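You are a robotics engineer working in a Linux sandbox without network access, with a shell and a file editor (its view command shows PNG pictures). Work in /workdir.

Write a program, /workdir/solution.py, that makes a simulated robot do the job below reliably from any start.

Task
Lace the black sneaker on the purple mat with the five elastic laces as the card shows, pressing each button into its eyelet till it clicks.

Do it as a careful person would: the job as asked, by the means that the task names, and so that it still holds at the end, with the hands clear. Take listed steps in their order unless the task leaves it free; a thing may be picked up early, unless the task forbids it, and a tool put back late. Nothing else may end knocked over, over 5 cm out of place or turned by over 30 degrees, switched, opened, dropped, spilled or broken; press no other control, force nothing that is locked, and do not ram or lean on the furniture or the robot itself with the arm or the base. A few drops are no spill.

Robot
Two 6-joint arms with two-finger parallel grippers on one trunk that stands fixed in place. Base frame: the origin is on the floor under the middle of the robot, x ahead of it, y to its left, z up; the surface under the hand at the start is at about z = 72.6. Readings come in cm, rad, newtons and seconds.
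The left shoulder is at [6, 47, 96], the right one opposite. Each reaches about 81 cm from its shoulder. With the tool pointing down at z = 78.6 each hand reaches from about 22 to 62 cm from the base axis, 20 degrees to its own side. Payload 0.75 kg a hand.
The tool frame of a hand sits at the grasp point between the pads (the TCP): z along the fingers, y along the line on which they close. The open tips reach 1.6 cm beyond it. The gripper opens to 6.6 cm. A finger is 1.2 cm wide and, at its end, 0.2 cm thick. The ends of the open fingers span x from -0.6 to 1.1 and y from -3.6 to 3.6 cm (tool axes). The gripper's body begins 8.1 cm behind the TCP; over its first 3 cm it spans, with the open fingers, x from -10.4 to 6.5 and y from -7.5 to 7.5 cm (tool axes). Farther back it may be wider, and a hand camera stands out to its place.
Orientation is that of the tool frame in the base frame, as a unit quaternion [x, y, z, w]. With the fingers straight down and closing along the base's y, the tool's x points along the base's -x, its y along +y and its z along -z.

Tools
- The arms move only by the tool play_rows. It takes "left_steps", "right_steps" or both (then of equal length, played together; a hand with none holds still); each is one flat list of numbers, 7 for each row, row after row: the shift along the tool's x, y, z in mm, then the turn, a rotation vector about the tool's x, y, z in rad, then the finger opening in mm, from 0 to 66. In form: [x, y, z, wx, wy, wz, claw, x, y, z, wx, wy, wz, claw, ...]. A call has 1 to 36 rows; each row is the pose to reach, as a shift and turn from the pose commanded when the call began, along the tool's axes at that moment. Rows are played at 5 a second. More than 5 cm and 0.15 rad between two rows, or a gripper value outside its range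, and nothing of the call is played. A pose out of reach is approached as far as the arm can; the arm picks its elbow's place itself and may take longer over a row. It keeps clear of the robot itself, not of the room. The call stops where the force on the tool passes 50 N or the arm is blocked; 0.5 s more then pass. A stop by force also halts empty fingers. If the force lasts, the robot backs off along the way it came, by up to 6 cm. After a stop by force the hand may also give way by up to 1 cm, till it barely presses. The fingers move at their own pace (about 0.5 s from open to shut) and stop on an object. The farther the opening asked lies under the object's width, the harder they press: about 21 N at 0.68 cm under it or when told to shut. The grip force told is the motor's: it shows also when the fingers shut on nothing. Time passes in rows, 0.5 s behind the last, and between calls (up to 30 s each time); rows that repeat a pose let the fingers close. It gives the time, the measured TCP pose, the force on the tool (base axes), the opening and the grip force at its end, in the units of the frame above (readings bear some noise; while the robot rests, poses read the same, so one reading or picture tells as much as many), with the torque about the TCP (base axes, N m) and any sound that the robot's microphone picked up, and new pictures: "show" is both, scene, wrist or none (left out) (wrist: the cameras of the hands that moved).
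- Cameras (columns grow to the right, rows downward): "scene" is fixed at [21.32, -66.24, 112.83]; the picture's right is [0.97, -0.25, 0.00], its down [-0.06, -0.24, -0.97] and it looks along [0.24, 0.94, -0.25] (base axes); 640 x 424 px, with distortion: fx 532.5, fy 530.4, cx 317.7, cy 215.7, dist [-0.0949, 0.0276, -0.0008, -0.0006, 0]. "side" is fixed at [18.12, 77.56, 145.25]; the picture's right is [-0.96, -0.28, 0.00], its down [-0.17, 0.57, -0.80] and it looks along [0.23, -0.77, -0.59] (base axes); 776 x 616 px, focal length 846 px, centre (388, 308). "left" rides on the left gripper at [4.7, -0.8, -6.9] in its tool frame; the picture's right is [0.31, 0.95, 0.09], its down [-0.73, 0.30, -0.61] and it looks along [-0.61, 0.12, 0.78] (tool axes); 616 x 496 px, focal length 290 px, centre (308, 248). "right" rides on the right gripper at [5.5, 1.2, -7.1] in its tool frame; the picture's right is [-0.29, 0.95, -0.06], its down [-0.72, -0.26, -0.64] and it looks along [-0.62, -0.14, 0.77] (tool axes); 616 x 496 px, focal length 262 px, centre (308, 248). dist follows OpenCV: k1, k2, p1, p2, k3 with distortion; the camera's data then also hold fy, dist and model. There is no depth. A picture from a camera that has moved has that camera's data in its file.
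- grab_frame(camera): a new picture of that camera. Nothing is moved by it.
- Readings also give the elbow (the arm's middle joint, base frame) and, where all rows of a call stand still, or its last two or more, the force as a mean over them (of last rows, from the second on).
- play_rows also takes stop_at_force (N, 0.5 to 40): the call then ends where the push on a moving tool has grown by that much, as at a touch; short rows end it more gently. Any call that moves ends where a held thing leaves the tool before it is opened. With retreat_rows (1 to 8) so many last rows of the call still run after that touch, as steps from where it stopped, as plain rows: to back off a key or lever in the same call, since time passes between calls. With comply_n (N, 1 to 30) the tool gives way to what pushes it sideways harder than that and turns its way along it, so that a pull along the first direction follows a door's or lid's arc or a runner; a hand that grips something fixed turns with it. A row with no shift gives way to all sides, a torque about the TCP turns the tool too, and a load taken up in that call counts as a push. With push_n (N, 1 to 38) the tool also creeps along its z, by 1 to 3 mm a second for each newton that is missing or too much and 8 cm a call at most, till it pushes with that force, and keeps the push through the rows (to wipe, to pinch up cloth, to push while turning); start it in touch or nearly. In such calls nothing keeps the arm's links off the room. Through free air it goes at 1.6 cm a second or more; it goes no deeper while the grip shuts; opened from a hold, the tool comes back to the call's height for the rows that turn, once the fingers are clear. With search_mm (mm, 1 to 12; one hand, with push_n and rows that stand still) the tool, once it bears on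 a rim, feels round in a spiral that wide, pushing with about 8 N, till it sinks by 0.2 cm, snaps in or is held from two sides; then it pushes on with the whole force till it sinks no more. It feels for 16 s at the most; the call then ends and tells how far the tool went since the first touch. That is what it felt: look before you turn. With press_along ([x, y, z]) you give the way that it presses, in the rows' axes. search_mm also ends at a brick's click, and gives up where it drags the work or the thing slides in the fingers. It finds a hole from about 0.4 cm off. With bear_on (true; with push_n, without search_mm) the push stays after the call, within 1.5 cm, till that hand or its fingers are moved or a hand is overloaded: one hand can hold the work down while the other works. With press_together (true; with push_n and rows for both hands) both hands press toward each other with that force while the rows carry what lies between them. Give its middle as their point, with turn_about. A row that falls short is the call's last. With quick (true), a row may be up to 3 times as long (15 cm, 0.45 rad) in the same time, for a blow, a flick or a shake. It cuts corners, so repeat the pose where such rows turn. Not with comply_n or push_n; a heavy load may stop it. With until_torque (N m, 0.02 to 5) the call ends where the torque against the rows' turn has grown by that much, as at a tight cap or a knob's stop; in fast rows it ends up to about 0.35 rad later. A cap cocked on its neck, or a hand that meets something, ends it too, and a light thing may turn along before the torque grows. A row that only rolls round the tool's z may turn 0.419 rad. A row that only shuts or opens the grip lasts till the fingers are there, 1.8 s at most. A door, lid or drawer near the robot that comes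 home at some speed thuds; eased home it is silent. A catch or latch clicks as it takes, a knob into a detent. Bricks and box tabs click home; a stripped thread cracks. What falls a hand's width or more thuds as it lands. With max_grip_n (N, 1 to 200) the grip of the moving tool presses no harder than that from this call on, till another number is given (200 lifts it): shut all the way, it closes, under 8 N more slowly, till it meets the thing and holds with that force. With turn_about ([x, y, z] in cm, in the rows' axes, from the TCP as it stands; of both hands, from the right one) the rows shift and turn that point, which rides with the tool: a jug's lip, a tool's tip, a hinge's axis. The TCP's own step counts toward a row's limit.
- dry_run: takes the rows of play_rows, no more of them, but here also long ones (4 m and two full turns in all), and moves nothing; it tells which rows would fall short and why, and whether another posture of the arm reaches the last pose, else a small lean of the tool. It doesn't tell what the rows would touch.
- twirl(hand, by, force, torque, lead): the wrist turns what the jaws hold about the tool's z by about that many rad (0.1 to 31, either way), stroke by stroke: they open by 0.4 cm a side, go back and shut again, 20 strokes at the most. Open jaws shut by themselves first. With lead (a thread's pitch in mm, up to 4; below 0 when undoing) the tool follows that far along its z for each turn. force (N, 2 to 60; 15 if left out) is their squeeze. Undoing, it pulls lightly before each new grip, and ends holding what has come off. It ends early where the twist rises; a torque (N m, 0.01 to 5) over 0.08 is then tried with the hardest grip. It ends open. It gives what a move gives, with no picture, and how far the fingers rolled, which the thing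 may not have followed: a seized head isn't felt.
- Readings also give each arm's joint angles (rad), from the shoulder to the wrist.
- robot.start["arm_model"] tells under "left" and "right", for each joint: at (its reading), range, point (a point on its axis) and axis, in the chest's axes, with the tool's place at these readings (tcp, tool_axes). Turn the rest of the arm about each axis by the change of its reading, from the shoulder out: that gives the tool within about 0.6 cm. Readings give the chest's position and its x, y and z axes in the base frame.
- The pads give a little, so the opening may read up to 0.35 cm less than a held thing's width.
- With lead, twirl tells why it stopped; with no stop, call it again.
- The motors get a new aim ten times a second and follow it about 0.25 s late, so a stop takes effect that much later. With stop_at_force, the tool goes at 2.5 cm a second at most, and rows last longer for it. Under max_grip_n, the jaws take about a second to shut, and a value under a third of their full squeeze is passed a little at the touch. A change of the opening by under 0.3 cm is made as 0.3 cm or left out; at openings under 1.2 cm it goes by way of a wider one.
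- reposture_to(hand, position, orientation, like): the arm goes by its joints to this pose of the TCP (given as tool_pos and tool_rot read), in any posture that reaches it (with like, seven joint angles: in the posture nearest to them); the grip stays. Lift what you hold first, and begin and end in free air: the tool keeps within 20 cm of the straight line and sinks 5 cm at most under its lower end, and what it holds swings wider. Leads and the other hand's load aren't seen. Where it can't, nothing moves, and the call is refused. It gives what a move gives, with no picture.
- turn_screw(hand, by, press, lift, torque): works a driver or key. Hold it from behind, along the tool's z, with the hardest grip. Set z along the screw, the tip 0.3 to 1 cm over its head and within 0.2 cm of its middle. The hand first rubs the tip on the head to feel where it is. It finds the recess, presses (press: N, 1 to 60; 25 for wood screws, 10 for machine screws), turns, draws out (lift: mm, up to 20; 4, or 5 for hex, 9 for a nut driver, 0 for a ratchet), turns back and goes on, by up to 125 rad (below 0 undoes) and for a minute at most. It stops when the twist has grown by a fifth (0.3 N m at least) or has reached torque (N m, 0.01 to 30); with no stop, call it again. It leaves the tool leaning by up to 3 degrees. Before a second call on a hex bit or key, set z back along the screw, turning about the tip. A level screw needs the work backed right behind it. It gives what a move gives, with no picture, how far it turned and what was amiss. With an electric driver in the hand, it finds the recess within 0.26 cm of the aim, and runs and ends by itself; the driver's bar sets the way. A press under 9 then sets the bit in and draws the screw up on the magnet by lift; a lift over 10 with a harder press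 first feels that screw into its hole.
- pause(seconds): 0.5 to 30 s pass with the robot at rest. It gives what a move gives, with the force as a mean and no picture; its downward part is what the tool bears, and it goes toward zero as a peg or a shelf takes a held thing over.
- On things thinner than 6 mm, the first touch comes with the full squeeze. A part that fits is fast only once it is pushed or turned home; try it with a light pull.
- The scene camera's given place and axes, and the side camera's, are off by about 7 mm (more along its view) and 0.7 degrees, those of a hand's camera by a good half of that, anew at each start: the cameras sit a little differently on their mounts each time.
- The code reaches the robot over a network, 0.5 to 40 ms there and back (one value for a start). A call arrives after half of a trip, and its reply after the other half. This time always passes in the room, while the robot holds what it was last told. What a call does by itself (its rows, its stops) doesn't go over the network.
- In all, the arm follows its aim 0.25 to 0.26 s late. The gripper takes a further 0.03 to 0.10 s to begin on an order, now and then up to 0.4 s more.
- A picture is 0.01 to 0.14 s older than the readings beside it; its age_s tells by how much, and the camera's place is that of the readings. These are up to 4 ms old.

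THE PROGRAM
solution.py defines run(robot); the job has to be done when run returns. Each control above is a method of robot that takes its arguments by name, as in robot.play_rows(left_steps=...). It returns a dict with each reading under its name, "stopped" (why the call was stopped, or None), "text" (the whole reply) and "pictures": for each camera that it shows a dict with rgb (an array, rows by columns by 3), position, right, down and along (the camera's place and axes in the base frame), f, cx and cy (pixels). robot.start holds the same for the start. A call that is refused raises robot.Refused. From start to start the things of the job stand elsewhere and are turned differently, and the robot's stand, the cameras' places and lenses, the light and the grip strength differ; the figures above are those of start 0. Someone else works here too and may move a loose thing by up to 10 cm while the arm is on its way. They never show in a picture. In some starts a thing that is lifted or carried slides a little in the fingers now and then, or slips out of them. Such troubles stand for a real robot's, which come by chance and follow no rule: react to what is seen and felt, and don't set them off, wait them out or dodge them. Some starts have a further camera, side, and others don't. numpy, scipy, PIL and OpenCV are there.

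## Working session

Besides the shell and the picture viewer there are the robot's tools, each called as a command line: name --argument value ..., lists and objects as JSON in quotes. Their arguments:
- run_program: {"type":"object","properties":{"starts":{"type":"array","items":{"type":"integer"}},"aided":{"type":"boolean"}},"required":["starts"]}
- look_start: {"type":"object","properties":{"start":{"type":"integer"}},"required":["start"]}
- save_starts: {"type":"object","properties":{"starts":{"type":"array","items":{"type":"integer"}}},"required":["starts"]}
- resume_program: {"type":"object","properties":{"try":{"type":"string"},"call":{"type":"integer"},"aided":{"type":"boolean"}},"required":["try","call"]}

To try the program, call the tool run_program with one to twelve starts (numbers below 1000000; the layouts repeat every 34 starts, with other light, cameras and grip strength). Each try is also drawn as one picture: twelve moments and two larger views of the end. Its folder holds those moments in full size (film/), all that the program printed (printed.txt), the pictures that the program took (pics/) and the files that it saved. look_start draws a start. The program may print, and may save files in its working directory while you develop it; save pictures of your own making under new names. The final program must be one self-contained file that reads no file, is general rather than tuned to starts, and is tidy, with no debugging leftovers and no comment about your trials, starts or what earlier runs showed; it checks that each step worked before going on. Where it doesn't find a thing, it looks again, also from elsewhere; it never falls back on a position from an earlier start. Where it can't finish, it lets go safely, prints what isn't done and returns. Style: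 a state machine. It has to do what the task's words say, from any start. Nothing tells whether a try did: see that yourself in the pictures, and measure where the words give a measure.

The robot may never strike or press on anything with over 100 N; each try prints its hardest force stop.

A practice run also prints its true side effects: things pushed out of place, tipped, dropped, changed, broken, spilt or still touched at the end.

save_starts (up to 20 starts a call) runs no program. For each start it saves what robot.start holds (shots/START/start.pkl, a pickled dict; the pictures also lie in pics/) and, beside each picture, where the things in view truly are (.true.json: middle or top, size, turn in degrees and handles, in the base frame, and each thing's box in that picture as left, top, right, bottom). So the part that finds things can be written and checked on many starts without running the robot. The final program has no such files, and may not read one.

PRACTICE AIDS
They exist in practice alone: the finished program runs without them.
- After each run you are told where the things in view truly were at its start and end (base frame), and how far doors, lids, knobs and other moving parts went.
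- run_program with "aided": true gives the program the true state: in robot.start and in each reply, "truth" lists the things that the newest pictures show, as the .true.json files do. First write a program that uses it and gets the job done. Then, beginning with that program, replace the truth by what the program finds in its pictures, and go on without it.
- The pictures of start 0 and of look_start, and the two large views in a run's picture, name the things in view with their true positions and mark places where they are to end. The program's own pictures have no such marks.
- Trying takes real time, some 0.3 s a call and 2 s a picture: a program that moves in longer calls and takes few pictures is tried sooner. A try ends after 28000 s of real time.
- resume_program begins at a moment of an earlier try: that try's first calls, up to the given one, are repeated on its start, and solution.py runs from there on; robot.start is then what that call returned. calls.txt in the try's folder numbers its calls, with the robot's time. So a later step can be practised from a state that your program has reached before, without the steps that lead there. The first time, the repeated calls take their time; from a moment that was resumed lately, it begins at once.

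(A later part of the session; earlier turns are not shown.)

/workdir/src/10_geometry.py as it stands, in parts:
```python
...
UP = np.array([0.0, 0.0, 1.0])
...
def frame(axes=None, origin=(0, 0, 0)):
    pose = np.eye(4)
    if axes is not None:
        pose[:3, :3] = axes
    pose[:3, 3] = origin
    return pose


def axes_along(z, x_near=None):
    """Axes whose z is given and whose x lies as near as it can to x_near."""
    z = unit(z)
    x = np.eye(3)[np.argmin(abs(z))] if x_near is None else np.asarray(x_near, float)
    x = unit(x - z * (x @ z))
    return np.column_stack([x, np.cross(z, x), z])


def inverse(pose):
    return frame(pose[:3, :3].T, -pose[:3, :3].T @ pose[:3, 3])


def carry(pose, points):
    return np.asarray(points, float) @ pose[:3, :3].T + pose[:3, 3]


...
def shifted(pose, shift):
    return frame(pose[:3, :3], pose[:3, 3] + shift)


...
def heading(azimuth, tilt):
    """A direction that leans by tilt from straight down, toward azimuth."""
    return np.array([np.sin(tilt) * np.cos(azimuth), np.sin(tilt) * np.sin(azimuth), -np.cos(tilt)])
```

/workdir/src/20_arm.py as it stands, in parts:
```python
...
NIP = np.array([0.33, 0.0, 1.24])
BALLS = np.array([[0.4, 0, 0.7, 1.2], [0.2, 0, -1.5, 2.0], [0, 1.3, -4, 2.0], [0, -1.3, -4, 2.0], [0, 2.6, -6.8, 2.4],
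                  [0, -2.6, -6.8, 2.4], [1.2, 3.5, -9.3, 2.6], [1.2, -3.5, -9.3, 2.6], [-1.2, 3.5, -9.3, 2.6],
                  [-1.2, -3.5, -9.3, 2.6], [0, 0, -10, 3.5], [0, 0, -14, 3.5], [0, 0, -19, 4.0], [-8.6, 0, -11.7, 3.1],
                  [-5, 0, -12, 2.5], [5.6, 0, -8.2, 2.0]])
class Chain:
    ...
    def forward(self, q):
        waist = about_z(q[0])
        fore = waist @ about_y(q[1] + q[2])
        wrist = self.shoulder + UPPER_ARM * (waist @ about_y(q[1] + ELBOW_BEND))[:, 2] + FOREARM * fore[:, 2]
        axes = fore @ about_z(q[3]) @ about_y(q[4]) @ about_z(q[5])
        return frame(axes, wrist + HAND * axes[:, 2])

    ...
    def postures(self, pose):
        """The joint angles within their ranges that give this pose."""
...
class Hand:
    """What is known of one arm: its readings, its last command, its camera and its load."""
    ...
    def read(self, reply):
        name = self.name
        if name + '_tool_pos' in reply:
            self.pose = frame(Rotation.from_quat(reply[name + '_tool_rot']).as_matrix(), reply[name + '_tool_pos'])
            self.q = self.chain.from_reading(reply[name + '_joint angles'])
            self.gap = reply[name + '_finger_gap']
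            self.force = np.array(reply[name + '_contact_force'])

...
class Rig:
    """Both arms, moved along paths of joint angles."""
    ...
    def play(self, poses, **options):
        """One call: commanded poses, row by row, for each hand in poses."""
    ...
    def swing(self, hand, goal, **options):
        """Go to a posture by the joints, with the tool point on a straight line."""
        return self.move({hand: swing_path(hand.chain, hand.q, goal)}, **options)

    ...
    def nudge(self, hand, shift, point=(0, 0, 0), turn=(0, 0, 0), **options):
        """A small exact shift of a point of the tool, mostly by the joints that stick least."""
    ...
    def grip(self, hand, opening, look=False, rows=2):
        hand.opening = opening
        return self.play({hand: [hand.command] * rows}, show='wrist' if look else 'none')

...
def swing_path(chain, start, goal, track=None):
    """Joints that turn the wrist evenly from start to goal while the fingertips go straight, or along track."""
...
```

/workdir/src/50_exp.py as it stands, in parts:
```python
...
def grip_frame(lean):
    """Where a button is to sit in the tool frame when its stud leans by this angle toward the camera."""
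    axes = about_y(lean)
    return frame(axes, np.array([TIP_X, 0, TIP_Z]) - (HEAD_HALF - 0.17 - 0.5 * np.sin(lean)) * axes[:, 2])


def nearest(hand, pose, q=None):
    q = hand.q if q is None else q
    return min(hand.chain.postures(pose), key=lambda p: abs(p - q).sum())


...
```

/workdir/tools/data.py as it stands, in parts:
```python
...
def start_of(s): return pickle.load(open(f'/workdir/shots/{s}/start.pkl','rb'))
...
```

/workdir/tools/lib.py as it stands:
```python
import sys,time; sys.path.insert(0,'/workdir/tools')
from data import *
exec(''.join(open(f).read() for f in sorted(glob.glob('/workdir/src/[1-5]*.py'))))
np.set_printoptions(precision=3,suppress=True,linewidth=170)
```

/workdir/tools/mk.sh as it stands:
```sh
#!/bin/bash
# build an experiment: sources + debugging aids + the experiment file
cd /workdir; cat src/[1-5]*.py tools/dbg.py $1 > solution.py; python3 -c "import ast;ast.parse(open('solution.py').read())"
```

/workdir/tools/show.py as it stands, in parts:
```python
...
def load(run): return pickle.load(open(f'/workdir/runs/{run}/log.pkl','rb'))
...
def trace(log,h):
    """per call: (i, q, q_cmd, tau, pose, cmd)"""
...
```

```bash
cd /workdir && cat > tools/t7.py <<'EOF'
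exec(open('/workdir/tools/show.py').read())
st=start_of(0); L,R=Hand('left',st),Hand('right',st)
G=grip_frame(0.35)
def at(h, place, az, tilt, cam):
    return max(h.chain.postures(frame(axes_along(heading(az, tilt), cam), place) @ frame(None, -NIP)), key=lambda q: q[4])
for P in ([40,0,112],[40,3,114]):
  for az in (-1.15,-1.0):
    B=frame(axes_along(UP,[np.cos(az),np.sin(az),0]),P)
    for sh in ([0,0,0],[1.2,0,3.5],[2,0,6]):
        T=B@inverse(shifted(G,sh)); print(P,az,sh,[q.round(2) for q in R.chain.postures(T)], carry(T,[0,0,-20]).round())
q0=nearest(R, frame(axes_along(-UP, [-1, 0, 0]), [38, -50, 100]))
q1=nearest(R, frame(axes_along(heading(1.9, 1.2), -UP), [36, -15, 105]),q0); print(q0,q1)
print(at(L,[40,3,119],-1.1,0.9,-UP),at(L, [38, 1, 111], -1.1, 0.7, -UP), at(R, [39.5, -1.5, 108.5], 2.4, 1.5, [-1, -1, 0.0]))
print(at(L, [38, 0, 95], -1.0, 0.5, [-1, 0.3, 0]), at(R, [39, -4, 95], 1.9, 0.9, [-1, -0.3, 0]))
q2=R.chain.postures(T)[0]
for q in swing_path(R.chain,q0,q2)[::3]: 
    T=R.chain.forward(q); print(q,carry(T,NIP).round(),(carry(T,BALLS[:,:3])[:,2]-BALLS[:,3]).min().round())
EOF
python3 tools/t7.py; cat runs/013_start4/debug.txt | cut -c1-200
```

```text
[40, 0, 112] -1.15 [0, 0, 0] [array([0.83, 1.02, 1.06, 2.8 , 1.92, 1.01])] [43. -6. 92.]
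[40, 0, 112] -1.15 [1.2, 0, 3.5] [array([0.83, 1.1 , 1.03, 2.79, 1.97, 1.  ])] [43. -6. 88.]
[40, 0, 112] -1.15 [2, 0, 6] [array([0.83, 1.16, 1.  , 2.79, 1.99, 0.99])] [43. -7. 86.]
[40, 0, 112] -1.0 [0, 0, 0] [array([0.83, 1.06, 0.98, 2.78, 1.92, 1.17])] [44. -6. 92.]
[40, 0, 112] -1.0 [1.2, 0, 3.5] [array([0.83, 1.14, 0.95, 2.77, 1.97, 1.15])] [44. -6. 88.]
[40, 0, 112] -1.0 [2, 0, 6] [] [44. -6. 86.]
[40, 3, 114] -1.15 [0, 0, 0] [array([0.87, 1.08, 0.87, 2.82, 1.78, 1.03]), array([ 0.87,  1.08,  0.87, -0.32, -1.78, -2.11])] [43. -3. 94.]
[40, 3, 114] -1.15 [1.2, 0, 3.5] [array([0.87, 1.15, 0.85, 2.82, 1.83, 1.01])] [43. -3. 90.]
[40, 3, 114] -1.15 [2, 0, 6] [] [43. -4. 88.]
[40, 3, 114] -1.0 [0, 0, 0] [array([0.86, 1.13, 0.77, 2.8 , 1.78, 1.19]), array([ 0.86,  1.13,  0.77, -0.34, -1.78, -1.95])] [44. -3. 94.]
[40, 3, 114] -1.0 [1.2, 0, 3.5] [] [44. -3. 90.]
[40, 3, 114] -1.0 [2, 0, 6] [] [44. -3. 88.]
[-0.094 -0.103  1.89   0.     1.354 -0.094] [ 0.38   0.184  1.803  1.247  1.38  -1.947]
[-0.836  0.159  1.149 -0.251  0.966  0.312] [-0.92   0.245  1.2   -0.137  1.01   0.211] [0.567 1.022 0.434 1.529 1.839 0.103]
[-0.962  0.425  1.386 -0.024  0.831 -0.724] [ 0.616  0.5    1.457  0.99   1.116 -0.124]
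[1 t=3.7] camera left [-0.14 -0.01  0.1 ] 0.932
[1 t=3.7] camera right [ 0.04  0.62 -0.43] 0.742
[1 t=3.7] block 0.73 ['orange', 'blue', 'white', 'orange', 'blue'] [41.96 18.28 75.71] [0.76 1.   0.81 0.86 0.62 0.67 0.82 0.87 0.71 0.8 ]
[1 t=3.7] shoe [42.9   2.61 79.42] [0, 1, 2, 5, 6, 7, 8, 9]
[2 t=9.5] camera right [ 0.05  0.63 -0.45] 0.901
[3 t=12.9] camera left [-0.15 -0.01  0.1 ] 0.903
[3 t=12.9] hover 0.727 [ 1.17  0.53 -0.21] [-0.65  3.43  8.98] [0.76 0.83 0.76 0.83 0.69 0.81 0.88 0.91 0.88 0.81]
[4 t=14.8] pick 3 moved [0.43 0.09 0.04] miss [ 0.4  -0.29  0.03] [-0.03  0.24 -0.17] [0.86 0.86 0.77 0.9  0.58 0.46 0.89 0.89 1.   0.76]
[5 t=16.0] pick 1.5 moved [ 0.12  0.04 -0.01] miss [ 0.39 -0.21  0.13] [-0.24  0.47 -0.1 ] [0.84 0.83 0.81 0.86 0.48 0.   0.   0.77 0.   0.93]
[6 t=17.1] pick 0.5 moved [0.06 0.03 0.01] miss [ 0.13 -0.05  0.1 ] [-0.64 -0.01 -0.29] [0.84 0.73 0.78 0.83 0.64 0.   0.   0.75 0.   0.93]
[7 t=17.9] pick 0.0 moved [ 0.09 -0.02 -0.  ] miss [-0.02  0.04 -0.04] [-0.91  0.09 -0.3 ] [0.85 0.79 0.73 0.63 0.62 0.   0.   0.85 0.   0.9 ]
[8 t=19.4] shut [ 0.21 -0.1   0.11 -0.01 -0.01 -0.  ] block [ 0.06  0.1  -0.01  0.01  0.   -0.  ] [0.47 0.66 0.54 0.78 0.89 0.56 0.   0.86 0.   0.9 ]
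[8 t=19.4] seen [0.64 0.03 1.29] [ 0.58 20.97  0.25]
[8 t=19.4] held 0.96 [-0.03 -0.01 -0.01] [ 0.3  -3.04 -0.02] [0.94] [32]
[9 t=22.8] lifted 0.96 [ 0.01 -0.02 -0.05] [ 0.54 -0.68 -0.  ] [0.76] [33]
[11 t=28.0] []
[11 t=28.0] Traceback (most recent call last):
  File "solution.py", line 941, in run
    experiment(spy)
    ~~~~~~~~~~^^^^^
  File "solution.py", line 967, in experiment
    far = max(far, key=lambda q: q[4])
ValueError: max() iterable argument is empty
Traceback (most recent call last):
  File "/workdir/tools/t7.py", line 15, in <module>
    q2=R.chain.postures(T)[0]
       ~~~~~~~~~~~~~~~~~~~^^^
IndexError: list index out of range
```

```bash
cd /workdir && cat > tools/t7.py <<'EOF'
exec(open('/workdir/tools/show.py').read())
log=load('013_start4')
for i,q,qc,tau,pose,cmd in trace(log,'left')[2:9]: print(i,q,((qc-q)*1000).round(),pose[:3,3],cmd[:3,3])
st=start_of(0); L,R=Hand('left',st),Hand('right',st)
G=grip_frame(0.35)
for P in ([39,0,113],):
  for az in (-1.5,-1.35):
    B=frame(axes_along(UP,[np.cos(az),np.sin(az),0]),P)
    for sh in ([0,0,0],[1.2,0,3.5],[2,0,6]):
        T=B@inverse(shifted(G,sh)); print(P,az,sh,[q.round(2) for q in R.chain.postures(T)], carry(T,[0,0,-20]).round())
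q0=nearest(R, frame(axes_along(-UP, [-1, 0, 0]), [38, -50, 100]))
q2=R.chain.postures(T)[0]
for q in swing_path(R.chain,q0,q2)[::3]: 
    T=R.chain.forward(q); print(q,carry(T,NIP).round(),(carry(T,BALLS[:,:3])[:,2]-BALLS[:,3]).min().round(),(carry(T,BALLS[:,:3])[:,0]+BALLS[:,3]).max().round())
EOF
python3 tools/t7.py
```

```text
3 [-0.611  0.328  1.897 -0.08   0.627  0.103] [ -4.  11.  14.   0. -17.  -5.] [42.14 20.52 85.08] [41.809 20.574 84.317]
4 [-0.583  0.447  1.934 -0.147  0.461  0.183] [  2.  15.   6. -11. -11.   8.] [42.89 21.13 79.79] [42.643 21.306 79.008]
5 [-0.581  0.487  1.932 -0.15   0.422  0.192] [  0.  15.  -3.  -9. -17.   5.] [42.98 21.19 78.18] [43.206 21.085 77.751]
6 [-0.581  0.513  1.93  -0.152  0.387  0.194] [  3.  15.  -7. -13. -11.  11.] [43.27 21.18 77.21] [43.559 21.044 76.905]
7 [-0.579  0.527  1.923 -0.155  0.379  0.195] [  1.  12.  -2. -16. -14.  15.] [43.51 21.14 76.83] [43.628 21.015 76.489]
8 [-0.576  0.527  1.923 -0.169  0.367  0.213] [-2. 12. -2. -2. -2. -3.] [43.72 21.04 76.94] [43.628 21.015 76.489]
9 [-0.642  0.435  1.749 -0.058  0.639  0.04 ] [  1. -31.  -6.  -9.  -0.   4.] [44.69 17.21 84.47] [45.119 16.821 86.212]
[39, 0, 113] -1.5 [0, 0, 0] [array([0.87, 0.91, 1.25, 2.89, 1.9 , 0.65])] [39. -7. 93.]
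[39, 0, 113] -1.5 [1.2, 0, 3.5] [array([0.87, 0.99, 1.24, 2.88, 1.96, 0.64])] [39. -7. 89.]
[39, 0, 113] -1.5 [2, 0, 6] [array([0.87, 1.05, 1.21, 2.88, 1.99, 0.63])] [40. -7. 87.]
[39, 0, 113] -1.35 [0, 0, 0] [array([0.86, 0.93, 1.2 , 2.85, 1.91, 0.8 ])] [41. -7. 93.]
[39, 0, 113] -1.35 [1.2, 0, 3.5] [array([0.86, 1.01, 1.18, 2.84, 1.96, 0.78])] [41. -7. 89.]
[39, 0, 113] -1.35 [2, 0, 6] [array([0.86, 1.07, 1.16, 2.83, 2.  , 0.77])] [41. -7. 87.]
[-0.103 -0.096  1.877  0.099  1.379 -0.063] [ 38. -48.  99.] 98.0 50.0
[-0.128 -0.053  1.857  0.395  1.456  0.03 ] [ 38. -43. 100.] 99.0 50.0
[-0.132  0.026  1.866  0.693  1.534  0.123] [ 38. -38. 101.] 100.0 51.0
[-0.095  0.141  1.897  0.992  1.612  0.215] [ 38. -32. 102.] 99.0 51.0
[-0.003  0.277  1.933  1.29   1.694  0.308] [ 38. -27. 102.] 94.0 50.0
[0.14  0.418 1.947 1.588 1.78  0.401] [ 38. -22. 103.] 90.0 48.0
[0.316 0.554 1.909 1.887 1.871 0.494] [ 39. -16. 104.] 88.0 47.0
[0.505 0.697 1.789 2.191 1.961 0.586] [ 39. -11. 105.] 87.0 47.0
[0.69  0.863 1.553 2.507 2.024 0.679] [ 39.  -6. 106.] 85.0 47.0
[0.858 1.073 1.159 2.834 1.999 0.772] [ 39.  -0. 107.] 84.0 46.0
```

```bash
cd /workdir && cat > tools/t7.py <<'EOF'
exec(open('/workdir/tools/show.py').read())
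for r in ('013_start4','011_start9'):
  log=load(r)
  for i,q,qc,tau,pose,cmd in trace(log,'left')[2:16]: print(i,len(log[i][1].get('left_steps',[]))//7,q,((qc-q)*1000).round(),tau.round(2))
print(log[7][2]['text'][:900])
EOF
python3 tools/t7.py
```

```text
3 12 [-0.611  0.328  1.897 -0.08   0.627  0.103] [ -4.  11.  14.   0. -17.  -5.] [ 0.14 -2.65 -2.49 -0.04 -0.57  0.02]
4 4 [-0.583  0.447  1.934 -0.147  0.461  0.183] [  2.  15.   6. -11. -11.   8.] [-0.23 -2.27 -2.1  -0.09 -0.49  0.02]
5 3 [-0.581  0.487  1.932 -0.15   0.422  0.192] [  0.  15.  -3.  -9. -17.   5.] [-0.36  0.29  3.18  0.11  1.83  0.08]
6 2 [-0.581  0.513  1.93  -0.152  0.387  0.194] [  3.  15.  -7. -13. -11.  11.] [-0.44 -0.05  3.35  0.02  1.96  0.02]
7 1 [-0.579  0.527  1.923 -0.155  0.379  0.195] [  1.  12.  -2. -16. -14.  15.] [-0.66 -0.3   2.81  0.01  1.72  0.03]
8 3 [-0.576  0.527  1.923 -0.169  0.367  0.213] [-2. 12. -2. -2. -2. -3.] [-0.09 -1.09  0.8   0.09  0.76  0.07]
9 14 [-0.642  0.435  1.749 -0.058  0.639  0.04 ] [  1. -31.  -6.  -9.  -0.   4.] [ 0.12  3.6   2.49  0.01  0.4  -0.05]
10 6 [-0.644  0.298  1.639 -0.042  0.887  0.016] [  0. -30. -12.  -6.   6.   4.] [ 0.62  3.54  2.25  0.18  0.12 -0.03]
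11 14 [-0.894  0.236  1.119 -0.197  0.916  0.26 ] [  5.   5.  -5. -24.  -9.  11.] [-0.2   1.37  4.44  0.3   3.16  0.06]
3 13 [-0.785  0.342  1.929 -0.063  0.555  0.021] [-4.  8.  9.  2. -5. -8.] [ 0.5  -2.34 -2.25  0.15 -0.54  0.06]
4 4 [-0.756  0.452  1.995 -0.091  0.361  0.082] [  2.   8.  14. -11. -11.   6.] [-0.38 -2.9  -2.82 -0.05 -0.78  0.05]
5 3 [-0.752  0.492  1.995 -0.084  0.323  0.084] [ 1.  9. -1. -7. -9.  7.] [-0.68 -0.39  2.    0.03  1.28  0.08]
6 2 [-0.75   0.518  1.991 -0.099  0.297  0.103] [ -0.  11.  -3.   6. -11. -12.] [-0.48  0.74  3.67  0.08  1.97  0.08]
7 2 [-0.749  0.534  1.991 -0.106  0.278  0.11 ] [ 1. 11. -4. -2. -2. -2.] [-0.4  -0.61  1.61  0.04  1.09  0.06]
8 1 [-0.747  0.536  1.991 -0.106  0.279  0.112] [ 2. -4. -2. -7.  9.  2.] [-0.23  0.52  1.9   0.03  0.69  0.03]
9 3 [-0.747  0.536  1.991 -0.101  0.284  0.098] [  2.  -4.  -2. -12.   4.  16.] [-0.43  0.6   2.55 -0.11  1.01 -0.08]
10 17 [-0.808  0.459  1.756 -0.017  0.6   -0.044] [ -1. -27.  -7.   1.  -0.  -4.] [-0.14  3.63  2.57 -0.09  0.48 -0.06]
11 6 [-0.81   0.314  1.655 -0.016  0.85  -0.047] [  2. -26. -13.  -0.   6.  -3.] [-0.55  3.45  2.87 -0.22  0.56 -0.02]
12 15 [-1.178  0.487  1.51   0.565  0.792 -1.244] [-1.  4. -4. -8. -7.  7.] [ 0.86  0.35  2.18 -0.19  1.6  -0.01]
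13 5 [-1.114  0.602  1.546  0.593  0.653 -1.286] [ 0.  5.  8. -5. -7. -0.] [-0.7  -2.01 -1.32  0.18 -0.1   0.04]
14 2 [-1.105  0.654  1.513  0.604  0.635 -1.302] [ 1.  7. -8. -8. -9.  3.] [ 1.07  0.33  3.47 -0.36  2.35 -0.05]
15 1 [-1.103  0.67   1.501  0.604  0.632 -1.304] [  0.   2.   0.   3. -19.  -8.] [ 0.84  0.17  3.69 -0.43  2.44 -0.06]
16 1 [-1.103  0.675  1.497  0.609  0.632 -1.311] [-4.  6. -5. -3. -4. -4.] [ 1.66  1.17  4.26 -0.33  2.27  0.01]
time_s: 15.5
left_tool_pos: [38.12, 16.31, 75.48]
left_tool_rot: [0.366, 0.915, -0.075, 0.153]
left_contact_force: [-4.5, 3.3, 4.7]
left_wrist_torque: [0.23, 0.25, -0.08]
left_finger_gap: 2.6
left_grip_force: 0.1
left_joint angles: [0.749, 0.534, 0.0, 1.991, 0.106, 0.278, -0.11]
left_elbow: [20.88, 33.11, 118.81]
right_tool_pos: [35.11, -32.08, 99.93]
right_tool_rot: [-0.383, 0.924, 0.003, -0.002]
right_contact_force: [7.6, 5.5, 2.0]
right_wrist_torque: [-0.01, 0.16, 0.02]
right_finger_gap: 6.59
right_grip_force: 0.0
right_joint angles: [0.469, -0.082, 0.0, 1.869, 0.007, 1.358, -0.319]
right_elbow: [9.09, -45.42, 126.39]
left joints allow a turn about the tool's z of: [2.967, -3.142]
chest position: [-0.01, -0.02, 95.97]
chest axes: [[1.0, 0.0, 0.0], [0.0, 1.0, 0.0], [0.0, 0.0, 1.0]]
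```

```bash
cd /workdir && cat tools/e7.py; cat > tools/t7.py <<'EOF'
exec(open('/workdir/tools/show.py').read())
log=load('009_start9'); prev=None
for i,q,qc,tau,pose,cmd in trace(log,'left')[:42]:
    if prev is not None: print(i,log[i][0][:5],len(log[i][1].get('left_steps',[]))//7,'dq',((q-prev[0])*1000).round(),'dc',((qc-prev[1])*1000).round(),'lag',((qc-q)*1000).round(),tau.round(1))
    prev=q,qc
print(q)
EOF
python3 tools/t7.py
```

```text
def experiment(robot):
    rig = Rig(robot); L, R = rig.hands
    rig.swing(R, nearest(R, frame(axes_along(-UP, [-1, -1, 0]), [35, -32, 100])))
    out = []
    for q0 in (np.array([-0.8, 0.45, 1.2, 0.3, 1.0, -0.7]), np.array([-0.8, 0.55, 1.35, 0.2, 0.42, -1.6])):
        rig.anchor(L, q0)
        seq = [0.003*k for k in list(range(0, 16))+list(range(16, -8, -1))+list(range(-8, 8))]
        for a in seq:
            rig.play({L: [L.chain.forward(q0 + a)]})
            out.append(np.r_[q0 + a, L.q, L.pose[:3, 3]])
        for k in range(6):
            rig.play({L: [L.command]})
            out.append(np.r_[q0 + a, L.q, L.pose[:3, 3]])
    np.save('out.npy', out)
2 repos 0 dq [-115.  421. -370.  298. -525.  -16.] dc [-116.  419. -388.  299. -536.  -15.] lag [ -1.  -2. -20.   2.  -9.   0.] [ 1.3  1.5  4.7 -0.2  3.3 -0. ]
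3 play_ 1 dq [ 0.  4. -2.  2. -4.  0.] dc [0. 0. 0. 0. 0. 0.] lag [ -1.  -6. -18.   0.  -5.   0.] [ 1.4  1.7  4.8 -0.1  3.4 -0. ]
4 play_ 1 dq [ 1.  5. -5. -2.  0.  4.] dc [3. 3. 3. 3. 3. 3.] lag [  1.  -8. -10.   5.  -2.  -1.] [ 0.8  1.8  4.7 -0.3  2.9  0. ]
5 play_ 1 dq [0. 2. 0. 2. 4. 1.] dc [3. 3. 3. 3. 3. 3.] lag [ 4. -7. -7.  6. -3.  1.] [ 0.2  0.2  2.1 -0.3  1.5 -0. ]
6 play_ 1 dq [6. 0. 2. 4. 0. 4.] dc [3. 3. 3. 3. 3. 3.] lag [ 1. -4. -6.  5. -0.  0.] [ 0.2 -2.2 -1.7  0.2 -0.4 -0. ]
7 play_ 1 dq [1. 6. 0. 3. 2. 3.] dc [3. 3. 3. 3. 3. 3.] lag [ 3. -7. -3.  5.  1. -0.] [ 0.3 -0.9 -0.1  0.   0.2 -0. ]
8 play_ 1 dq [4. 0. 1. 2. 1. 4.] dc [3. 3. 3. 3. 3. 3.] lag [ 2. -4. -1.  6.  3. -1.] [-0.5 -2.3 -2.2  0.  -0.8 -0.1]
9 play_ 1 dq [3. 4. 4. 3. 2. 0.] dc [3. 3. 3. 3. 3. 3.] lag [ 2. -5. -2.  6.  4.  2.] [-0.5 -2.  -1.8 -0.  -0.7 -0.1]
10 play_ 1 dq [2. 5. 0. 0. 7. 5.] dc [3. 3. 3. 3. 3. 3.] lag [ 3. -7.  1.  9. -0.  0.] [-0.1 -2.6 -2.4  0.2 -0.9 -0.1]
11 play_ 1 dq [5. 0. 7. 4. 0. 4.] dc [3. 3. 3. 3. 3. 3.] lag [ 1. -4. -3.  8.  3. -1.] [ 0.3 -2.3 -2.   0.2 -0.6 -0.1]
12 play_ 1 dq [2. 4. 3. 3. 0. 3.] dc [3. 3. 3. 3. 3. 3.] lag [ 2. -5. -3.  8.  6. -1.] [-0.1 -1.8 -1.8  0.1 -0.7 -0. ]
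13 play_ 1 dq [4. 3. 4. 4. 9. 7.] dc [3. 3. 3. 3. 3. 3.] lag [ 1. -5. -4.  7. -0. -5.] [ 0.1 -0.5  0.5 -0.1  0.4 -0.1]
14 play_ 1 dq [ 0.  7.  0.  5.  7. -2.] dc [3. 3. 3. 3. 3. 3.] lag [ 4. -9. -1.  5. -4.  0.] [ 0.6 -0.2  1.3 -0.1  1.  -0. ]
15 play_ 1 dq [ 5.  0. -2.  2.  0.  7.] dc [3. 3. 3. 3. 3. 3.] lag [ 2. -6.  4.  6. -1. -4.] [-0.8 -1.9 -1.4 -0.1 -0.5 -0. ]
16 play_ 1 dq [ 2.  0. 11.  3.  0.  0.] dc [3. 3. 3. 3. 3. 3.] lag [ 3. -3. -4.  6.  2. -1.] [-0.5 -2.4 -2.5  0.1 -0.9 -0.1]
17 play_ 1 dq [3. 2. 3. 4. 0. 2.] dc [3. 3. 3. 3. 3. 3.] lag [ 3. -2. -4.  5.  5.  0.] [-0.4 -2.2 -2.   0.  -0.7 -0.1]
18 play_ 1 dq [4. 3. 0. 2. 7. 5.] dc [3. 3. 3. 3. 3. 3.] lag [ 2. -2. -1.  6.  1. -2.] [-0.3 -1.8 -1.4 -0.  -0.6 -0.1]
19 play_ 1 dq [5. 6. 4. 1. 3. 7.] dc [3. 3. 3. 3. 3. 3.] lag [ 0. -5. -2.  8.  1. -6.] [ 0.4 -1.7 -1.1  0.2 -0.4 -0. ]
20 play_ 1 dq [ 0.  1.  0. -1.  0.  0.] dc [-3. -3. -3. -3. -3. -3.] lag [-3. -9. -5.  6. -2. -9.] [-0.4 -2.3 -2.5  0.3 -0.9  0. ]
21 play_ 1 dq [-4.  0.  0.  0.  0. -7.] dc [-3. -3. -3. -3. -3. -3.] lag [ -2. -12.  -8.   3.  -5.  -5.] [-0.2 -0.4  0.1 -0.   0.3  0. ]
22 play_ 1 dq [-3.  0.  0.  0. -3. -7.] dc [-3. -3. -3. -3. -3. -3.] lag [ -2. -15. -11.  -0.  -5.  -1.] [-0.1  0.2  0.4 -0.1  0.4  0. ]
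23 play_ 1 dq [-5.  0.  0. -2.  0. -1.] dc [-3. -3. -3. -3. -3. -3.] lag [  0. -18. -14.  -1.  -8.  -3.] [ 0.6  1.2  2.7 -0.1  1.8  0. ]
24 play_ 1 dq [-4.  0. -7.  0. -2. -6.] dc [-3. -3. -3. -3. -3. -3.] lag [  1. -21. -10.  -4.  -9.   0.] [ 0.8  2.6  4.3 -0.2  2.3  0. ]
25 play_ 1 dq [ 0.  0. -9. -9.  0.  0.] dc [-3. -3. -3. -3. -3. -3.] lag [ -2. -24.  -4.   2. -12.  -3.] [ 0.7  1.9  3.8 -0.2  2.1  0. ]
26 play_ 1 dq [-3.  0. -2.  0. -7. -5.] dc [-3. -3. -3. -3. -3. -3.] lag [ -2. -27.  -5.  -1.  -8.  -1.] [0.4 1.  0.5 0.1 0.2 0. ]
27 play_ 1 dq [-4.  0.  0. -3. -5. -3.] dc [-3. -3. -3. -3. -3. -3.] lag [ -1. -30.  -8.  -1.  -6.  -1.] [ 0.4  0.5 -0.7  0.2 -0.6 -0. ]
28 play_ 1 dq [-3.  0. -3. -2. -4.  0.] dc [-3. -3. -3. -3. -3. -3.] lag [ -1. -33.  -8.  -2.  -5.  -4.] [ 0.8  2.8  3.4 -0.2  1.5  0.1]
29 play_ 1 dq [-2.  0. -4. -9.  0. -6.] dc [-3. -3. -3. -3. -3. -3.] lag [ -2. -36.  -7.   4.  -8.  -1.] [ 0.2  3.   3.4 -0.3  1.5  0.1]
30 play_ 1 dq [-2.  0. -3. -2. -5.  0.] dc [-3. -3. -3. -3. -3. -3.] lag [ -3. -39.  -7.   3.  -6.  -4.] [ 0.5  1.6  0.3  0.2 -0.1  0. ]
31 play_ 1 dq [-5.  0.  0.  0.  0. -8.] dc [-3. -3. -3. -3. -3. -3.] lag [ -1. -42. -10.  -0.  -9.   1.] [ 0.4  2.6  1.8 -0.2  0.6 -0. ]
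32 play_ 1 dq [-2.  0. -4. -1. -7.  1.] dc [-3. -3. -3. -3. -3. -3.] lag [ -2. -45.  -9.  -2.  -5.  -3.] [-0.2  1.7 -0.3  0.  -0.7  0.1]
33 play_ 1 dq [-3. -1.  0. -7. -2. -3.] dc [-3. -3. -3. -3. -3. -3.] lag [ -2. -47. -12.   2.  -6.  -3.] [-0.   3.5  2.  -0.1  0.4  0.1]
34 play_ 1 dq [-4. -4. -8. -2. -5. -4.] dc [-3. -3. -3. -3. -3. -3.] lag [ -1. -46.  -7.   1.  -4.  -2.] [-0.4  1.3 -0.9  0.  -1.2  0. ]
35 play_ 1 dq [-5. -2. -4. -2.  0. -5.] dc [-3. -3. -3. -3. -3. -3.] lag [  1. -47.  -6.  -0.  -7.   0.] [-0.1  1.1 -1.  -0.  -1.1 -0. ]
36 play_ 1 dq [-4. -3.  0.  0. -5. -7.] dc [-3. -3. -3. -3. -3. -3.] lag [  2. -47.  -9.  -3.  -5.   4.] [-0.7  3.2  2.1 -0.4  0.4  0.1]
37 play_ 1 dq [ 0.  0. -3. -9.  0.  4.] dc [-3. -3. -3. -3. -3. -3.] lag [ -1. -50.  -9.   3.  -8.  -3.] [-0.7  3.   1.4 -0.3  0.1  0. ]
38 play_ 1 dq [ -5.  -2. -13.   0.   3.  -7.] dc [-3. -3. -3. -3. -3. -3.] lag [  1. -51.   1.  -0. -14.   1.] [-0.   1.3 -0.8  0.  -1.  -0. ]
39 play_ 1 dq [ 0. -5.  0. -7. -8.  0.] dc [-3. -3. -3. -3. -3. -3.] lag [ -2. -49.  -2.   4.  -9.  -2.] [-0.3  1.8 -1.   0.  -1.3  0. ]
40 play_ 1 dq [-5. -4.  0.  2. -4. -9.] dc [-3. -3. -3. -3. -3. -3.] lag [  0. -48.  -5.  -1.  -8.   4.] [-0.1  1.9 -0.3 -0.1 -0.8 -0. ]
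41 play_ 1 dq [-2. -3.  0.  0. -5.  2.] dc [-3. -3. -3. -3. -3. -3.] lag [ -1. -48.  -8.  -4.  -6.  -1.] [ 0.1  2.4  0.2  0.  -0.6  0. ]
42 play_ 1 dq [-3. -2.  0. -3.  0. -6.] dc [-3. -3. -3. -3. -3. -3.] lag [ -1. -49. -11.  -4.  -9.   2.] [-0.   3.7  2.8 -0.2  0.9  0.1]
[-0.82   0.478  1.19   0.283  0.988 -0.723]
```

```bash
cd /workdir && sed -i "s/\[:42\]/[:]/; s/if prev is not None:/if prev is not None and (57<=i<=64 or 119<=i or 70<i<84):/" tools/t7.py && python3 tools/t7.py
```

```text
57 play_ 1 dq [3. 0. 2. 0. 2. 5.] dc [3. 3. 3. 3. 3. 3.] lag [ 2. -3. -0.  7.  4. -1.] [-0.6 -2.8 -2.7  0.  -1.2 -0.1]
58 play_ 1 dq [4. 5. 0. 1. 4. 6.] dc [3. 3. 3. 3. 3. 3.] lag [ 1. -5.  3.  9.  3. -4.] [-0.6 -2.5 -2.3  0.  -1.1 -0.1]
59 play_ 1 dq [0. 0. 0. 0. 0. 0.] dc [0. 0. 0. 0. 0. 0.] lag [ 1. -5.  3.  9.  3. -4.] [-0.6 -2.4 -2.4  0.  -1.1 -0.1]
60 play_ 1 dq [0. 0. 0. 0. 0. 0.] dc [0. 0. 0. 0. 0. 0.] lag [ 1. -5.  3.  9.  3. -4.] [-0.6 -2.1 -1.9 -0.  -0.9 -0.1]
61 play_ 1 dq [0. 0. 0. 0. 0. 0.] dc [0. 0. 0. 0. 0. 0.] lag [ 1. -5.  3.  9.  3. -4.] [-0.4 -2.1 -2.   0.  -1.  -0. ]
62 play_ 1 dq [0. 0. 0. 0. 0. 0.] dc [0. 0. 0. 0. 0. 0.] lag [ 1. -5.  3.  9.  3. -4.] [ 0.  -2.4 -2.1  0.2 -0.9 -0. ]
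63 play_ 1 dq [0. 0. 0. 0. 0. 0.] dc [0. 0. 0. 0. 0. 0.] lag [ 1. -5.  3.  9.  3. -4.] [-0.2 -2.3 -2.2  0.2 -1.  -0.1]
64 play_ 1 dq [0. 0. 0. 0. 0. 0.] dc [0. 0. 0. 0. 0. 0.] lag [ 1. -5.  3.  9.  3. -4.] [-0.1 -2.  -2.1  0.1 -1.1 -0. ]
71 play_ 1 dq [  0.   5.   2.  23.   7. -19.] dc [3. 3. 3. 3. 3. 3.] lag [ 4. -9. -0. -5.  0. 10.] [-0.3 -1.6 -0.4 -0.1 -0.1 -0.1]
72 play_ 1 dq [4. 2. 2. 3. 3. 2.] dc [3. 3. 3. 3. 3. 3.] lag [ 3. -8.  1. -5. -0. 11.] [-0.4 -1.4 -1.1 -0.1 -0.6 -0.1]
73 play_ 1 dq [1. 3. 3. 6. 0. 1.] dc [3. 3. 3. 3. 3. 3.] lag [ 5. -8.  1. -8.  3. 13.] [ 0.4 -2.3 -2.2  0.1 -0.9 -0.1]
74 play_ 1 dq [4. 2. 0. 0. 7. 5.] dc [3. 3. 3. 3. 3. 3.] lag [ 4. -7.  4. -5. -1. 11.] [-0.3 -3.  -2.9 -0.  -1.4 -0.1]
75 play_ 1 dq [3. 4. 5. 5. 0. 0.] dc [3. 3. 3. 3. 3. 3.] lag [ 4. -8.  2. -7.  2. 14.] [-0.1 -2.9 -2.6  0.  -1.  -0.1]
76 play_ 1 dq [2. 3. 4. 2. 2. 4.] dc [3. 3. 3. 3. 3. 3.] lag [ 5. -8.  1. -6.  3. 13.] [-0.1 -1.5 -0.5  0.  -0.2  0. ]
77 play_ 1 dq [ 4.  2.  2. -2.  3.  7.] dc [3. 3. 3. 3. 3. 3.] lag [ 4. -7.  2. -1.  3.  9.] [-0.4 -2.6 -2.3 -0.1 -1.1 -0.1]
78 play_ 1 dq [3. 5. 3. 2. 6. 5.] dc [3. 3. 3. 3. 3. 3.] lag [ 4. -9.  2. -0.  0.  7.] [ 0.2 -1.9 -1.5  0.  -0.6 -0.1]
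79 play_ 1 dq [4. 0. 7. 5. 0. 0.] dc [3. 3. 3. 3. 3. 3.] lag [ 3. -6. -2. -2.  3. 10.] [-0.  -2.9 -2.6 -0.  -0.9 -0.1]
80 play_ 1 dq [1. 4. 4. 7. 1. 0.] dc [3. 3. 3. 3. 3. 3.] lag [ 5. -7. -3. -6.  5. 13.] [-0.4 -2.6 -2.7 -0.  -1.1 -0.1]
81 play_ 1 dq [4. 1. 5. 3. 2. 4.] dc [3. 3. 3. 3. 3. 3.] lag [ 4. -5. -5. -6.  6. 12.] [-0.1 -2.4 -2.2  0.1 -0.8  0. ]
82 play_ 1 dq [ 3.  2.  0. -3.  9. 12.] dc [3. 3. 3. 3. 3. 3.] lag [ 4. -4. -2. -0.  0.  3.] [-0.2 -1.8 -1.5  0.1 -0.8  0. ]
83 play_ 1 dq [ 0.  0.  0.  2.  0. -5.] dc [-3. -3. -3. -3. -3. -3.] lag [ 1. -7. -5. -5. -3.  5.] [-0.3 -2.3 -2.5 -0.  -0.9 -0.1]
119 play_ 1 dq [2. 2. 2. 3. 7. 2.] dc [3. 3. 3. 3. 3. 3.] lag [  2. -11.   5.   6.  -7.  -2.] [-0.2 -0.9  0.2 -0.   0.1  0. ]
120 play_ 1 dq [3. 5. 0. 0. 3. 2.] dc [3. 3. 3. 3. 3. 3.] lag [  2. -13.   8.   9.  -7.  -1.] [ 0.2 -1.8 -0.6 -0.1 -0.2 -0.1]
121 play_ 1 dq [4. 0. 1. 0. 2. 3.] dc [3. 3. 3. 3. 3. 3.] lag [  1. -10.  10.  12.  -6.  -1.] [-0.5 -2.1 -2.2 -0.1 -1.1 -0.1]
122 play_ 1 dq [0. 0. 2. 2. 0. 0.] dc [0. 0. 0. 0. 0. 0.] lag [  1. -10.   8.  10.  -6.  -1.] [-0.  -2.3 -2.3 -0.  -1.1 -0.1]
123 play_ 1 dq [0. 0. 0. 0. 0. 0.] dc [0. 0. 0. 0. 0. 0.] lag [  1. -10.   8.  10.  -6.  -1.] [ 0.1 -2.3 -2.2 -0.  -1.  -0.1]
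124 play_ 1 dq [0. 0. 0. 0. 0. 0.] dc [0. 0. 0. 0. 0. 0.] lag [  1. -10.   8.  10.  -6.  -1.] [-0.3 -2.5 -2.5 -0.  -1.1 -0.1]
125 play_ 1 dq [0. 0. 0. 0. 0. 0.] dc [0. 0. 0. 0. 0. 0.] lag [  1. -10.   8.  10.  -6.  -1.] [ 0.4 -2.  -2.   0.  -0.9 -0.1]
126 play_ 1 dq [0. 0. 0. 0. 0. 0.] dc [0. 0. 0. 0. 0. 0.] lag [  1. -10.   8.  10.  -6.  -1.] [ 0.2 -2.9 -2.8  0.  -1.2 -0.1]
127 play_ 1 dq [0. 0. 0. 0. 0. 0.] dc [0. 0. 0. 0. 0. 0.] lag [  1. -10.   8.  10.  -6.  -1.] [-0.2 -3.1 -2.8 -0.  -1.2 -0.1]
[-0.78   0.581  1.363  0.211  0.447 -1.578]
```

```bash
cd /workdir && cat > tools/e9.py <<'EOF'


def experiment(robot):
    rig = Rig(robot); L, R = rig.hands
    rig.swing(R, nearest(R, frame(axes_along(-UP, [-1, -1, 0]), [35, -32, 100])))
    rnd = np.random.default_rng(0)
    for q0 in (np.array([-0.58, 0.35, 1.92, -0.15, 0.38, 0.2]), np.array([-0.9, 0.45, 1.4, 0.3, 0.8, -0.9])):
        rig.swing(L, q0)
        for k in range(8):
            rig.nudge(L, rnd.normal(size=3) * 0.3 + [0, 0, -0.4], NIP)
            for n in (1, 1, 6):
                rig.play({L: [L.command] * n})
            rig.grip(L, 2.6 * (k % 2), rows=2)
EOF
tools/mk.sh tools/e9.py
```

```text
(no output)
```

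run_program --starts '[4]' --aided true

```text
start 4: the program ran to its end; ended at 93 s after 83 calls; force stops 0; side effects: none; picture: runs/014_start4/film.png
truly, at the start (base frame, cm): white elastic lace middle [43.5, 18.2, 75.4]; white lace button middle [43.3, 20.3, 75.2], turned -84.0 degrees; white lace button middle [43.7, 16.1, 75.2], turned -84.0 degrees; orange elastic lace middle [36.5, 17.5, 75.4]; orange lace button middle [36.3, 20.0, 75.2], turned -84.0 degrees; orange lace button middle [36.8, 15.0, 75.2], turned -84.0 degrees; orange elastic lace middle [47.0, 18.5, 75.4]; orange lace button middle [46.7, 21.1, 75.2], turned -84.0 degrees; orange lace button middle [47.2, 16.0, 75.2], turned -84.0 degrees; blue elastic lace middle [50.5, 18.9, 75.4]; blue lace button middle [50.2, 21.6, 75.2], turned -84.0 degrees; blue lace button middle [50.7, 16.2, 75.2], turned -84.0 degrees; blue elastic lace middle [40.0, 17.9, 75.4]; blue lace button middle [39.7, 20.6, 75.2], turned -84.0 degrees; blue lace button middle [40.3, 15.1, 75.2], turned -84.0 degrees; lasted sneaker middle [42.4, 1.8, 78.7], turned -171.0 degrees
truly, at the end (base frame, cm): white elastic lace middle [43.5, 18.2, 75.4]; white lace button middle [43.3, 20.3, 75.2], turned -84.0 degrees; white lace button middle [43.7, 16.1, 75.2], turned -84.0 degrees; orange elastic lace middle [36.5, 17.5, 75.4]; orange lace button middle [36.3, 20.0, 75.2], turned -84.0 degrees; orange lace button middle [36.8, 15.0, 75.2], turned -84.0 degrees; orange elastic lace middle [47.0, 18.5, 75.4]; orange lace button middle [46.7, 21.1, 75.2], turned -84.0 degrees; orange lace button middle [47.2, 16.0, 75.2], turned -84.0 degrees; blue elastic lace middle [50.5, 18.9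, 75.4]; blue lace button middle [50.2, 21.6, 75.2], turned -84.0 degrees; blue lace button middle [50.7, 16.2, 75.2], turned -84.0 degrees; blue elastic lace middle [40.0, 17.9, 75.4]; blue lace button middle [39.7, 20.6, 75.2], turned -84.0 degrees; blue lace button middle [40.3, 15.1, 75.2], turned -84.0 degrees; lasted sneaker middle [42.4, 1.8, 78.7], turned -171.0 degrees
```

```bash
cd /workdir && cat > tools/t7.py <<'EOF'
exec(open('/workdir/tools/show.py').read())
log=load(sys.argv[1]); prev=None
for i,q,qc,tau,pose,cmd in trace(log,'left'):
    if prev is not None and abs(q-prev[0]).max()>0.0015: print(i,len(log[i][1].get('left_steps',[]))//7,log[i][1]['left_steps'][-1],'dq',((q-prev[0])*1000).round().astype(int),'dc',((qc-prev[1])*1000).round().astype(int),'lag',((qc-q)*1000).round().astype(int),tau.round(1))
    prev=q,qc
EOF
python3 tools/t7.py 014_start4
```

```text
2 12 65.9 dq [ -242   276   295  -150 -1066   527] dc [ -252   292   302  -156 -1081   531] lag [-11  15   7  -5 -16   1] [ 0.1 -2.6 -2.2  0.  -0.5  0. ]
3 1 65.9 dq [ 0  8  0 -6  0 10] dc [  6   7 -11   1   3   0] lag [ -5  14  -4   1 -13  -9] [-0.6  0.1  2.7 -0.   1.4  0. ]
4 1 65.9 dq [ 0  2 -2  0  0  0] dc [0 0 0 0 0 0] lag [ -5  12  -2   1 -13  -9] [-0.5 -0.3  2.5  0.   1.3  0. ]
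7 2 0.0 dq [ 0  0  2  2 -4 -5] dc [0 0 0 0 0 0] lag [-5 12 -4 -1 -9 -4] [-0.6 -1.   0.3 -0.1  0.5  0. ]
8 1 0.0 dq [-4  9  0  4 -7 -7] dc [ -6  11  -3  -6 -11   2] lag [ -7  14  -7 -11 -12   5] [ 0.4  0.1  2.9  0.1  1.7 -0. ]
9 1 0.0 dq [-2  2  0  0  0  0] dc [0 0 0 0 0 0] lag [ -5  12  -7 -11 -12   5] [ 0.1  0.3  3.1  0.   1.7 -0.1]
12 2 26.0 dq [ -1   0   0   5 -13  -5] dc [0 0 0 0 0 0] lag [ -4  12  -7 -16   1  10] [ 0.6 -0.4  1.3  0.1  0.9 -0. ]
13 2 26.0 dq [ 14  19  -2  -5 -20  15] dc [ 15  18   2  11 -29   0] lag [-3 11 -3  0 -8 -5] [ 0.1 -0.4  2.  -0.   1.2 -0. ]
14 1 26.0 dq [ 0  0  0  7  0 -3] dc [0 0 0 0 0 0] lag [-3 11 -3 -7 -8 -2] [-0.  -0.6  2.   0.   1.3  0. ]
17 2 0.0 dq [  1   0   0 -16   0  16] dc [0 0 0 0 0 0] lag [ -4  11  -3   9  -8 -18] [-0.8 -0.   2.5 -0.   1.4  0. ]
18 1 0.0 dq [-12   7   3   5 -12 -18] dc [-11   6  15 -18  -8  12] lag [ -4  10   9 -14  -4  12] [ 0.6 -2.3 -2.1 -0.  -0.6 -0. ]
19 1 0.0 dq [0 0 0 2 0 0] dc [0 0 0 0 0 0] lag [ -4  10   9 -16  -4  12] [ 0.6 -2.4 -2.3 -0.  -0.7 -0.1]
22 2 26.0 dq [ 0  0  0  2  0 -3] dc [0 0 0 0 0 0] lag [ -4  10   9 -18  -4  15] [ 0.1 -1.5 -1.1 -0.  -0.5 -0. ]
23 2 26.0 dq [-12   5  21   8 -17 -18] dc [-13   9  16  10 -15 -21] lag [ -4  14   4 -16  -2  12] [ 0.2 -2.3 -2.2 -0.1 -0.6 -0. ]
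27 2 0.0 dq [ 0  2  0  6  1 -5] dc [0 0 0 0 0 0] lag [ -4  12   4 -22  -3  17] [ 0.  -1.1  0.2 -0.   0.1 -0. ]
28 1 0.0 dq [ -7   8   7   1 -14  -7] dc [ -8  10   8  13 -17 -21] lag [ -5  14   5 -10  -6   4] [ 0.6 -2.4 -2.2 -0.  -0.7 -0. ]
29 1 0.0 dq [ 0  0  0  0 -1 -2] dc [0 0 0 0 0 0] lag [ -5  14   5 -10  -5   6] [ 0.7 -2.2 -2.3 -0.  -0.7 -0. ]
32 2 26.0 dq [ 0  0  2 -3 -4  2] dc [0 0 0 0 0 0] lag [-5 14  3 -7 -1  4] [-0.1 -2.3 -2.2  0.  -0.6  0. ]
33 1 26.0 dq [ 3 11  2  7 -9  2] dc [ 10   8   7   3 -17   5] lag [  2  11   8 -11  -9   6] [ 0.3 -2.2 -2.2 -0.  -0.7 -0. ]
37 2 0.0 dq [  4   0   3 -14  -4  17] dc [0 0 0 0 0 0] lag [ -2  11   5   3  -4 -11] [-0.4 -2.2 -1.6 -0.  -0.4  0. ]
38 1 0.0 dq [  0  16 -10   9 -14  -8] dc [  0  16 -23 -11 -19  15] lag [ -2  11  -8 -17  -9  12] [-0.3  0.1  3.  -0.   1.7 -0. ]
39 1 0.0 dq [  0   0   0   8  -7 -11] dc [0 0 0 0 0 0] lag [ -2  11  -8 -25  -2  23] [ 0.2 -1.   1.7 -0.   1.1 -0.1]
42 2 26.0 dq [ 0  0  0 -8  0  4] dc [0 0 0 0 0 0] lag [ -2  11  -8 -17  -2  19] [-0.5 -0.6  2.7  0.   1.5  0. ]
43 14 26.0 dq [ -316    19  -550   443   541 -1077] dc [ -316    12  -548   450   540 -1094] lag [ -2   4  -6 -10  -3   2] [ 1.   0.6  4.  -0.2  2.5 -0. ]
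44 2 26.0 dq [  0  12   2  12 -15  -7] dc [  7  13  15   6 -20  -1] lag [  5   4   6 -15  -9   8] [ 0.4 -1.4 -0.2  0.   0.3 -0. ]
49 1 0.0 dq [ -7  -2  12   2 -11  -7] dc [-15   4   5  12   0 -15] lag [-3 11 -1 -5  2 -1] [ 0.  -3.1 -2.7  0.2 -0.8 -0. ]
50 1 0.0 dq [0 0 2 0 0 0] dc [0 0 0 0 0 0] lag [-3 11 -3 -5  2 -1] [ 0.2 -2.6 -2.6  0.3 -0.8 -0. ]
53 2 26.0 dq [-2  2  0  2  0 -6] dc [0 0 0 0 0 0] lag [-1  9 -3 -7  2  5] [ 0.5 -1.6 -0.7  0.1  0.1 -0. ]
54 1 26.0 dq [ -9   3   3   3   0 -12] dc [ -8   2  16   3 -11 -13] lag [ 0  8 10 -7 -9  4] [ 0.5 -2.3 -2.1  0.3 -0.7 -0. ]
58 2 0.0 dq [ 0  0  7  0 -7  2] dc [0 0 0 0 0 0] lag [ 0  8  3 -7 -2  2] [-0.3 -2.2 -2.3  0.3 -0.7  0.1]
59 1 0.0 dq [ 0  7  0  9 -3 -3] dc [  5   6   5   4 -11   0] lag [  5   7   8 -12 -10   5] [-0.6 -2.  -1.4  0.  -0.2 -0. ]
60 1 0.0 dq [0 0 2 0 0 0] dc [0 0 0 0 0 0] lag [  5   7   6 -12 -10   5] [-0.6 -2.1 -2.1  0.2 -0.7  0.1]
63 2 26.0 dq [ 0  0  0  0 -2  0] dc [0 0 0 0 0 0] lag [  5   7   6 -12  -8   5] [-0.3 -2.4 -1.8  0.1 -0.4  0. ]
64 1 26.0 dq [-5 -1  0  3  3 -7] dc [-11 -10   5   8   7 -10] lag [-1 -2 11 -8 -4  2] [ 0.3 -1.8 -2.4  0.3 -1.2 -0. ]
65 1 26.0 dq [ 0  0  0  0  2 -2] dc [0 0 0 0 0 0] lag [-1 -2 11 -8 -6  4] [ 0.4 -1.8 -1.7  0.3 -0.7  0. ]
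68 2 0.0 dq [-2  0  7  4 -2 -4] dc [0 0 0 0 0 0] lag [  1  -2   4 -12  -4   8] [ 0.2 -0.7 -0.2  0.1  0.1  0. ]
69 1 0.0 dq [  0  10 -16   3  -8   4] dc [  4  19 -25  11 -17  -5] lag [  5   7  -5  -3 -13  -1] [ 0.6  0.7  3.9 -0.3  2.7 -0. ]
70 1 0.0 dq [ 0  0  0  2 -4 -4] dc [0 0 0 0 0 0] lag [ 5  7 -5 -5 -9  3] [ 0.4  0.2  2.7 -0.2  1.9 -0. ]
73 2 26.0 dq [ 0  4 -5  0  0  0] dc [0 0 0 0 0 0] lag [ 5  3  0 -5 -9  3] [ 0.6  0.8  4.2 -0.2  2.5  0. ]
74 1 26.0 dq [ 6  8  0  9 -7  0] dc [ 7 11 10  1 -7  3] lag [  6   6  10 -14  -9   6] [ 0.1 -1.9 -1.2  0.1 -0.1 -0. ]
79 1 0.0 dq [ 2  0  2 -4 16  4] dc [  1 -45   7   2  23  -1] lag [  4 -39  15  -8  -2   1] [-1.8  0.3 -3.9 -0.1 -3.1 -0. ]
83 2 26.0 dq [0 0 0 0 2 0] dc [0 0 0 0 0 0] lag [  4 -39  14  -8  -4   1] [-1.2  0.6 -3.7 -0.  -3.  -0.1]
```

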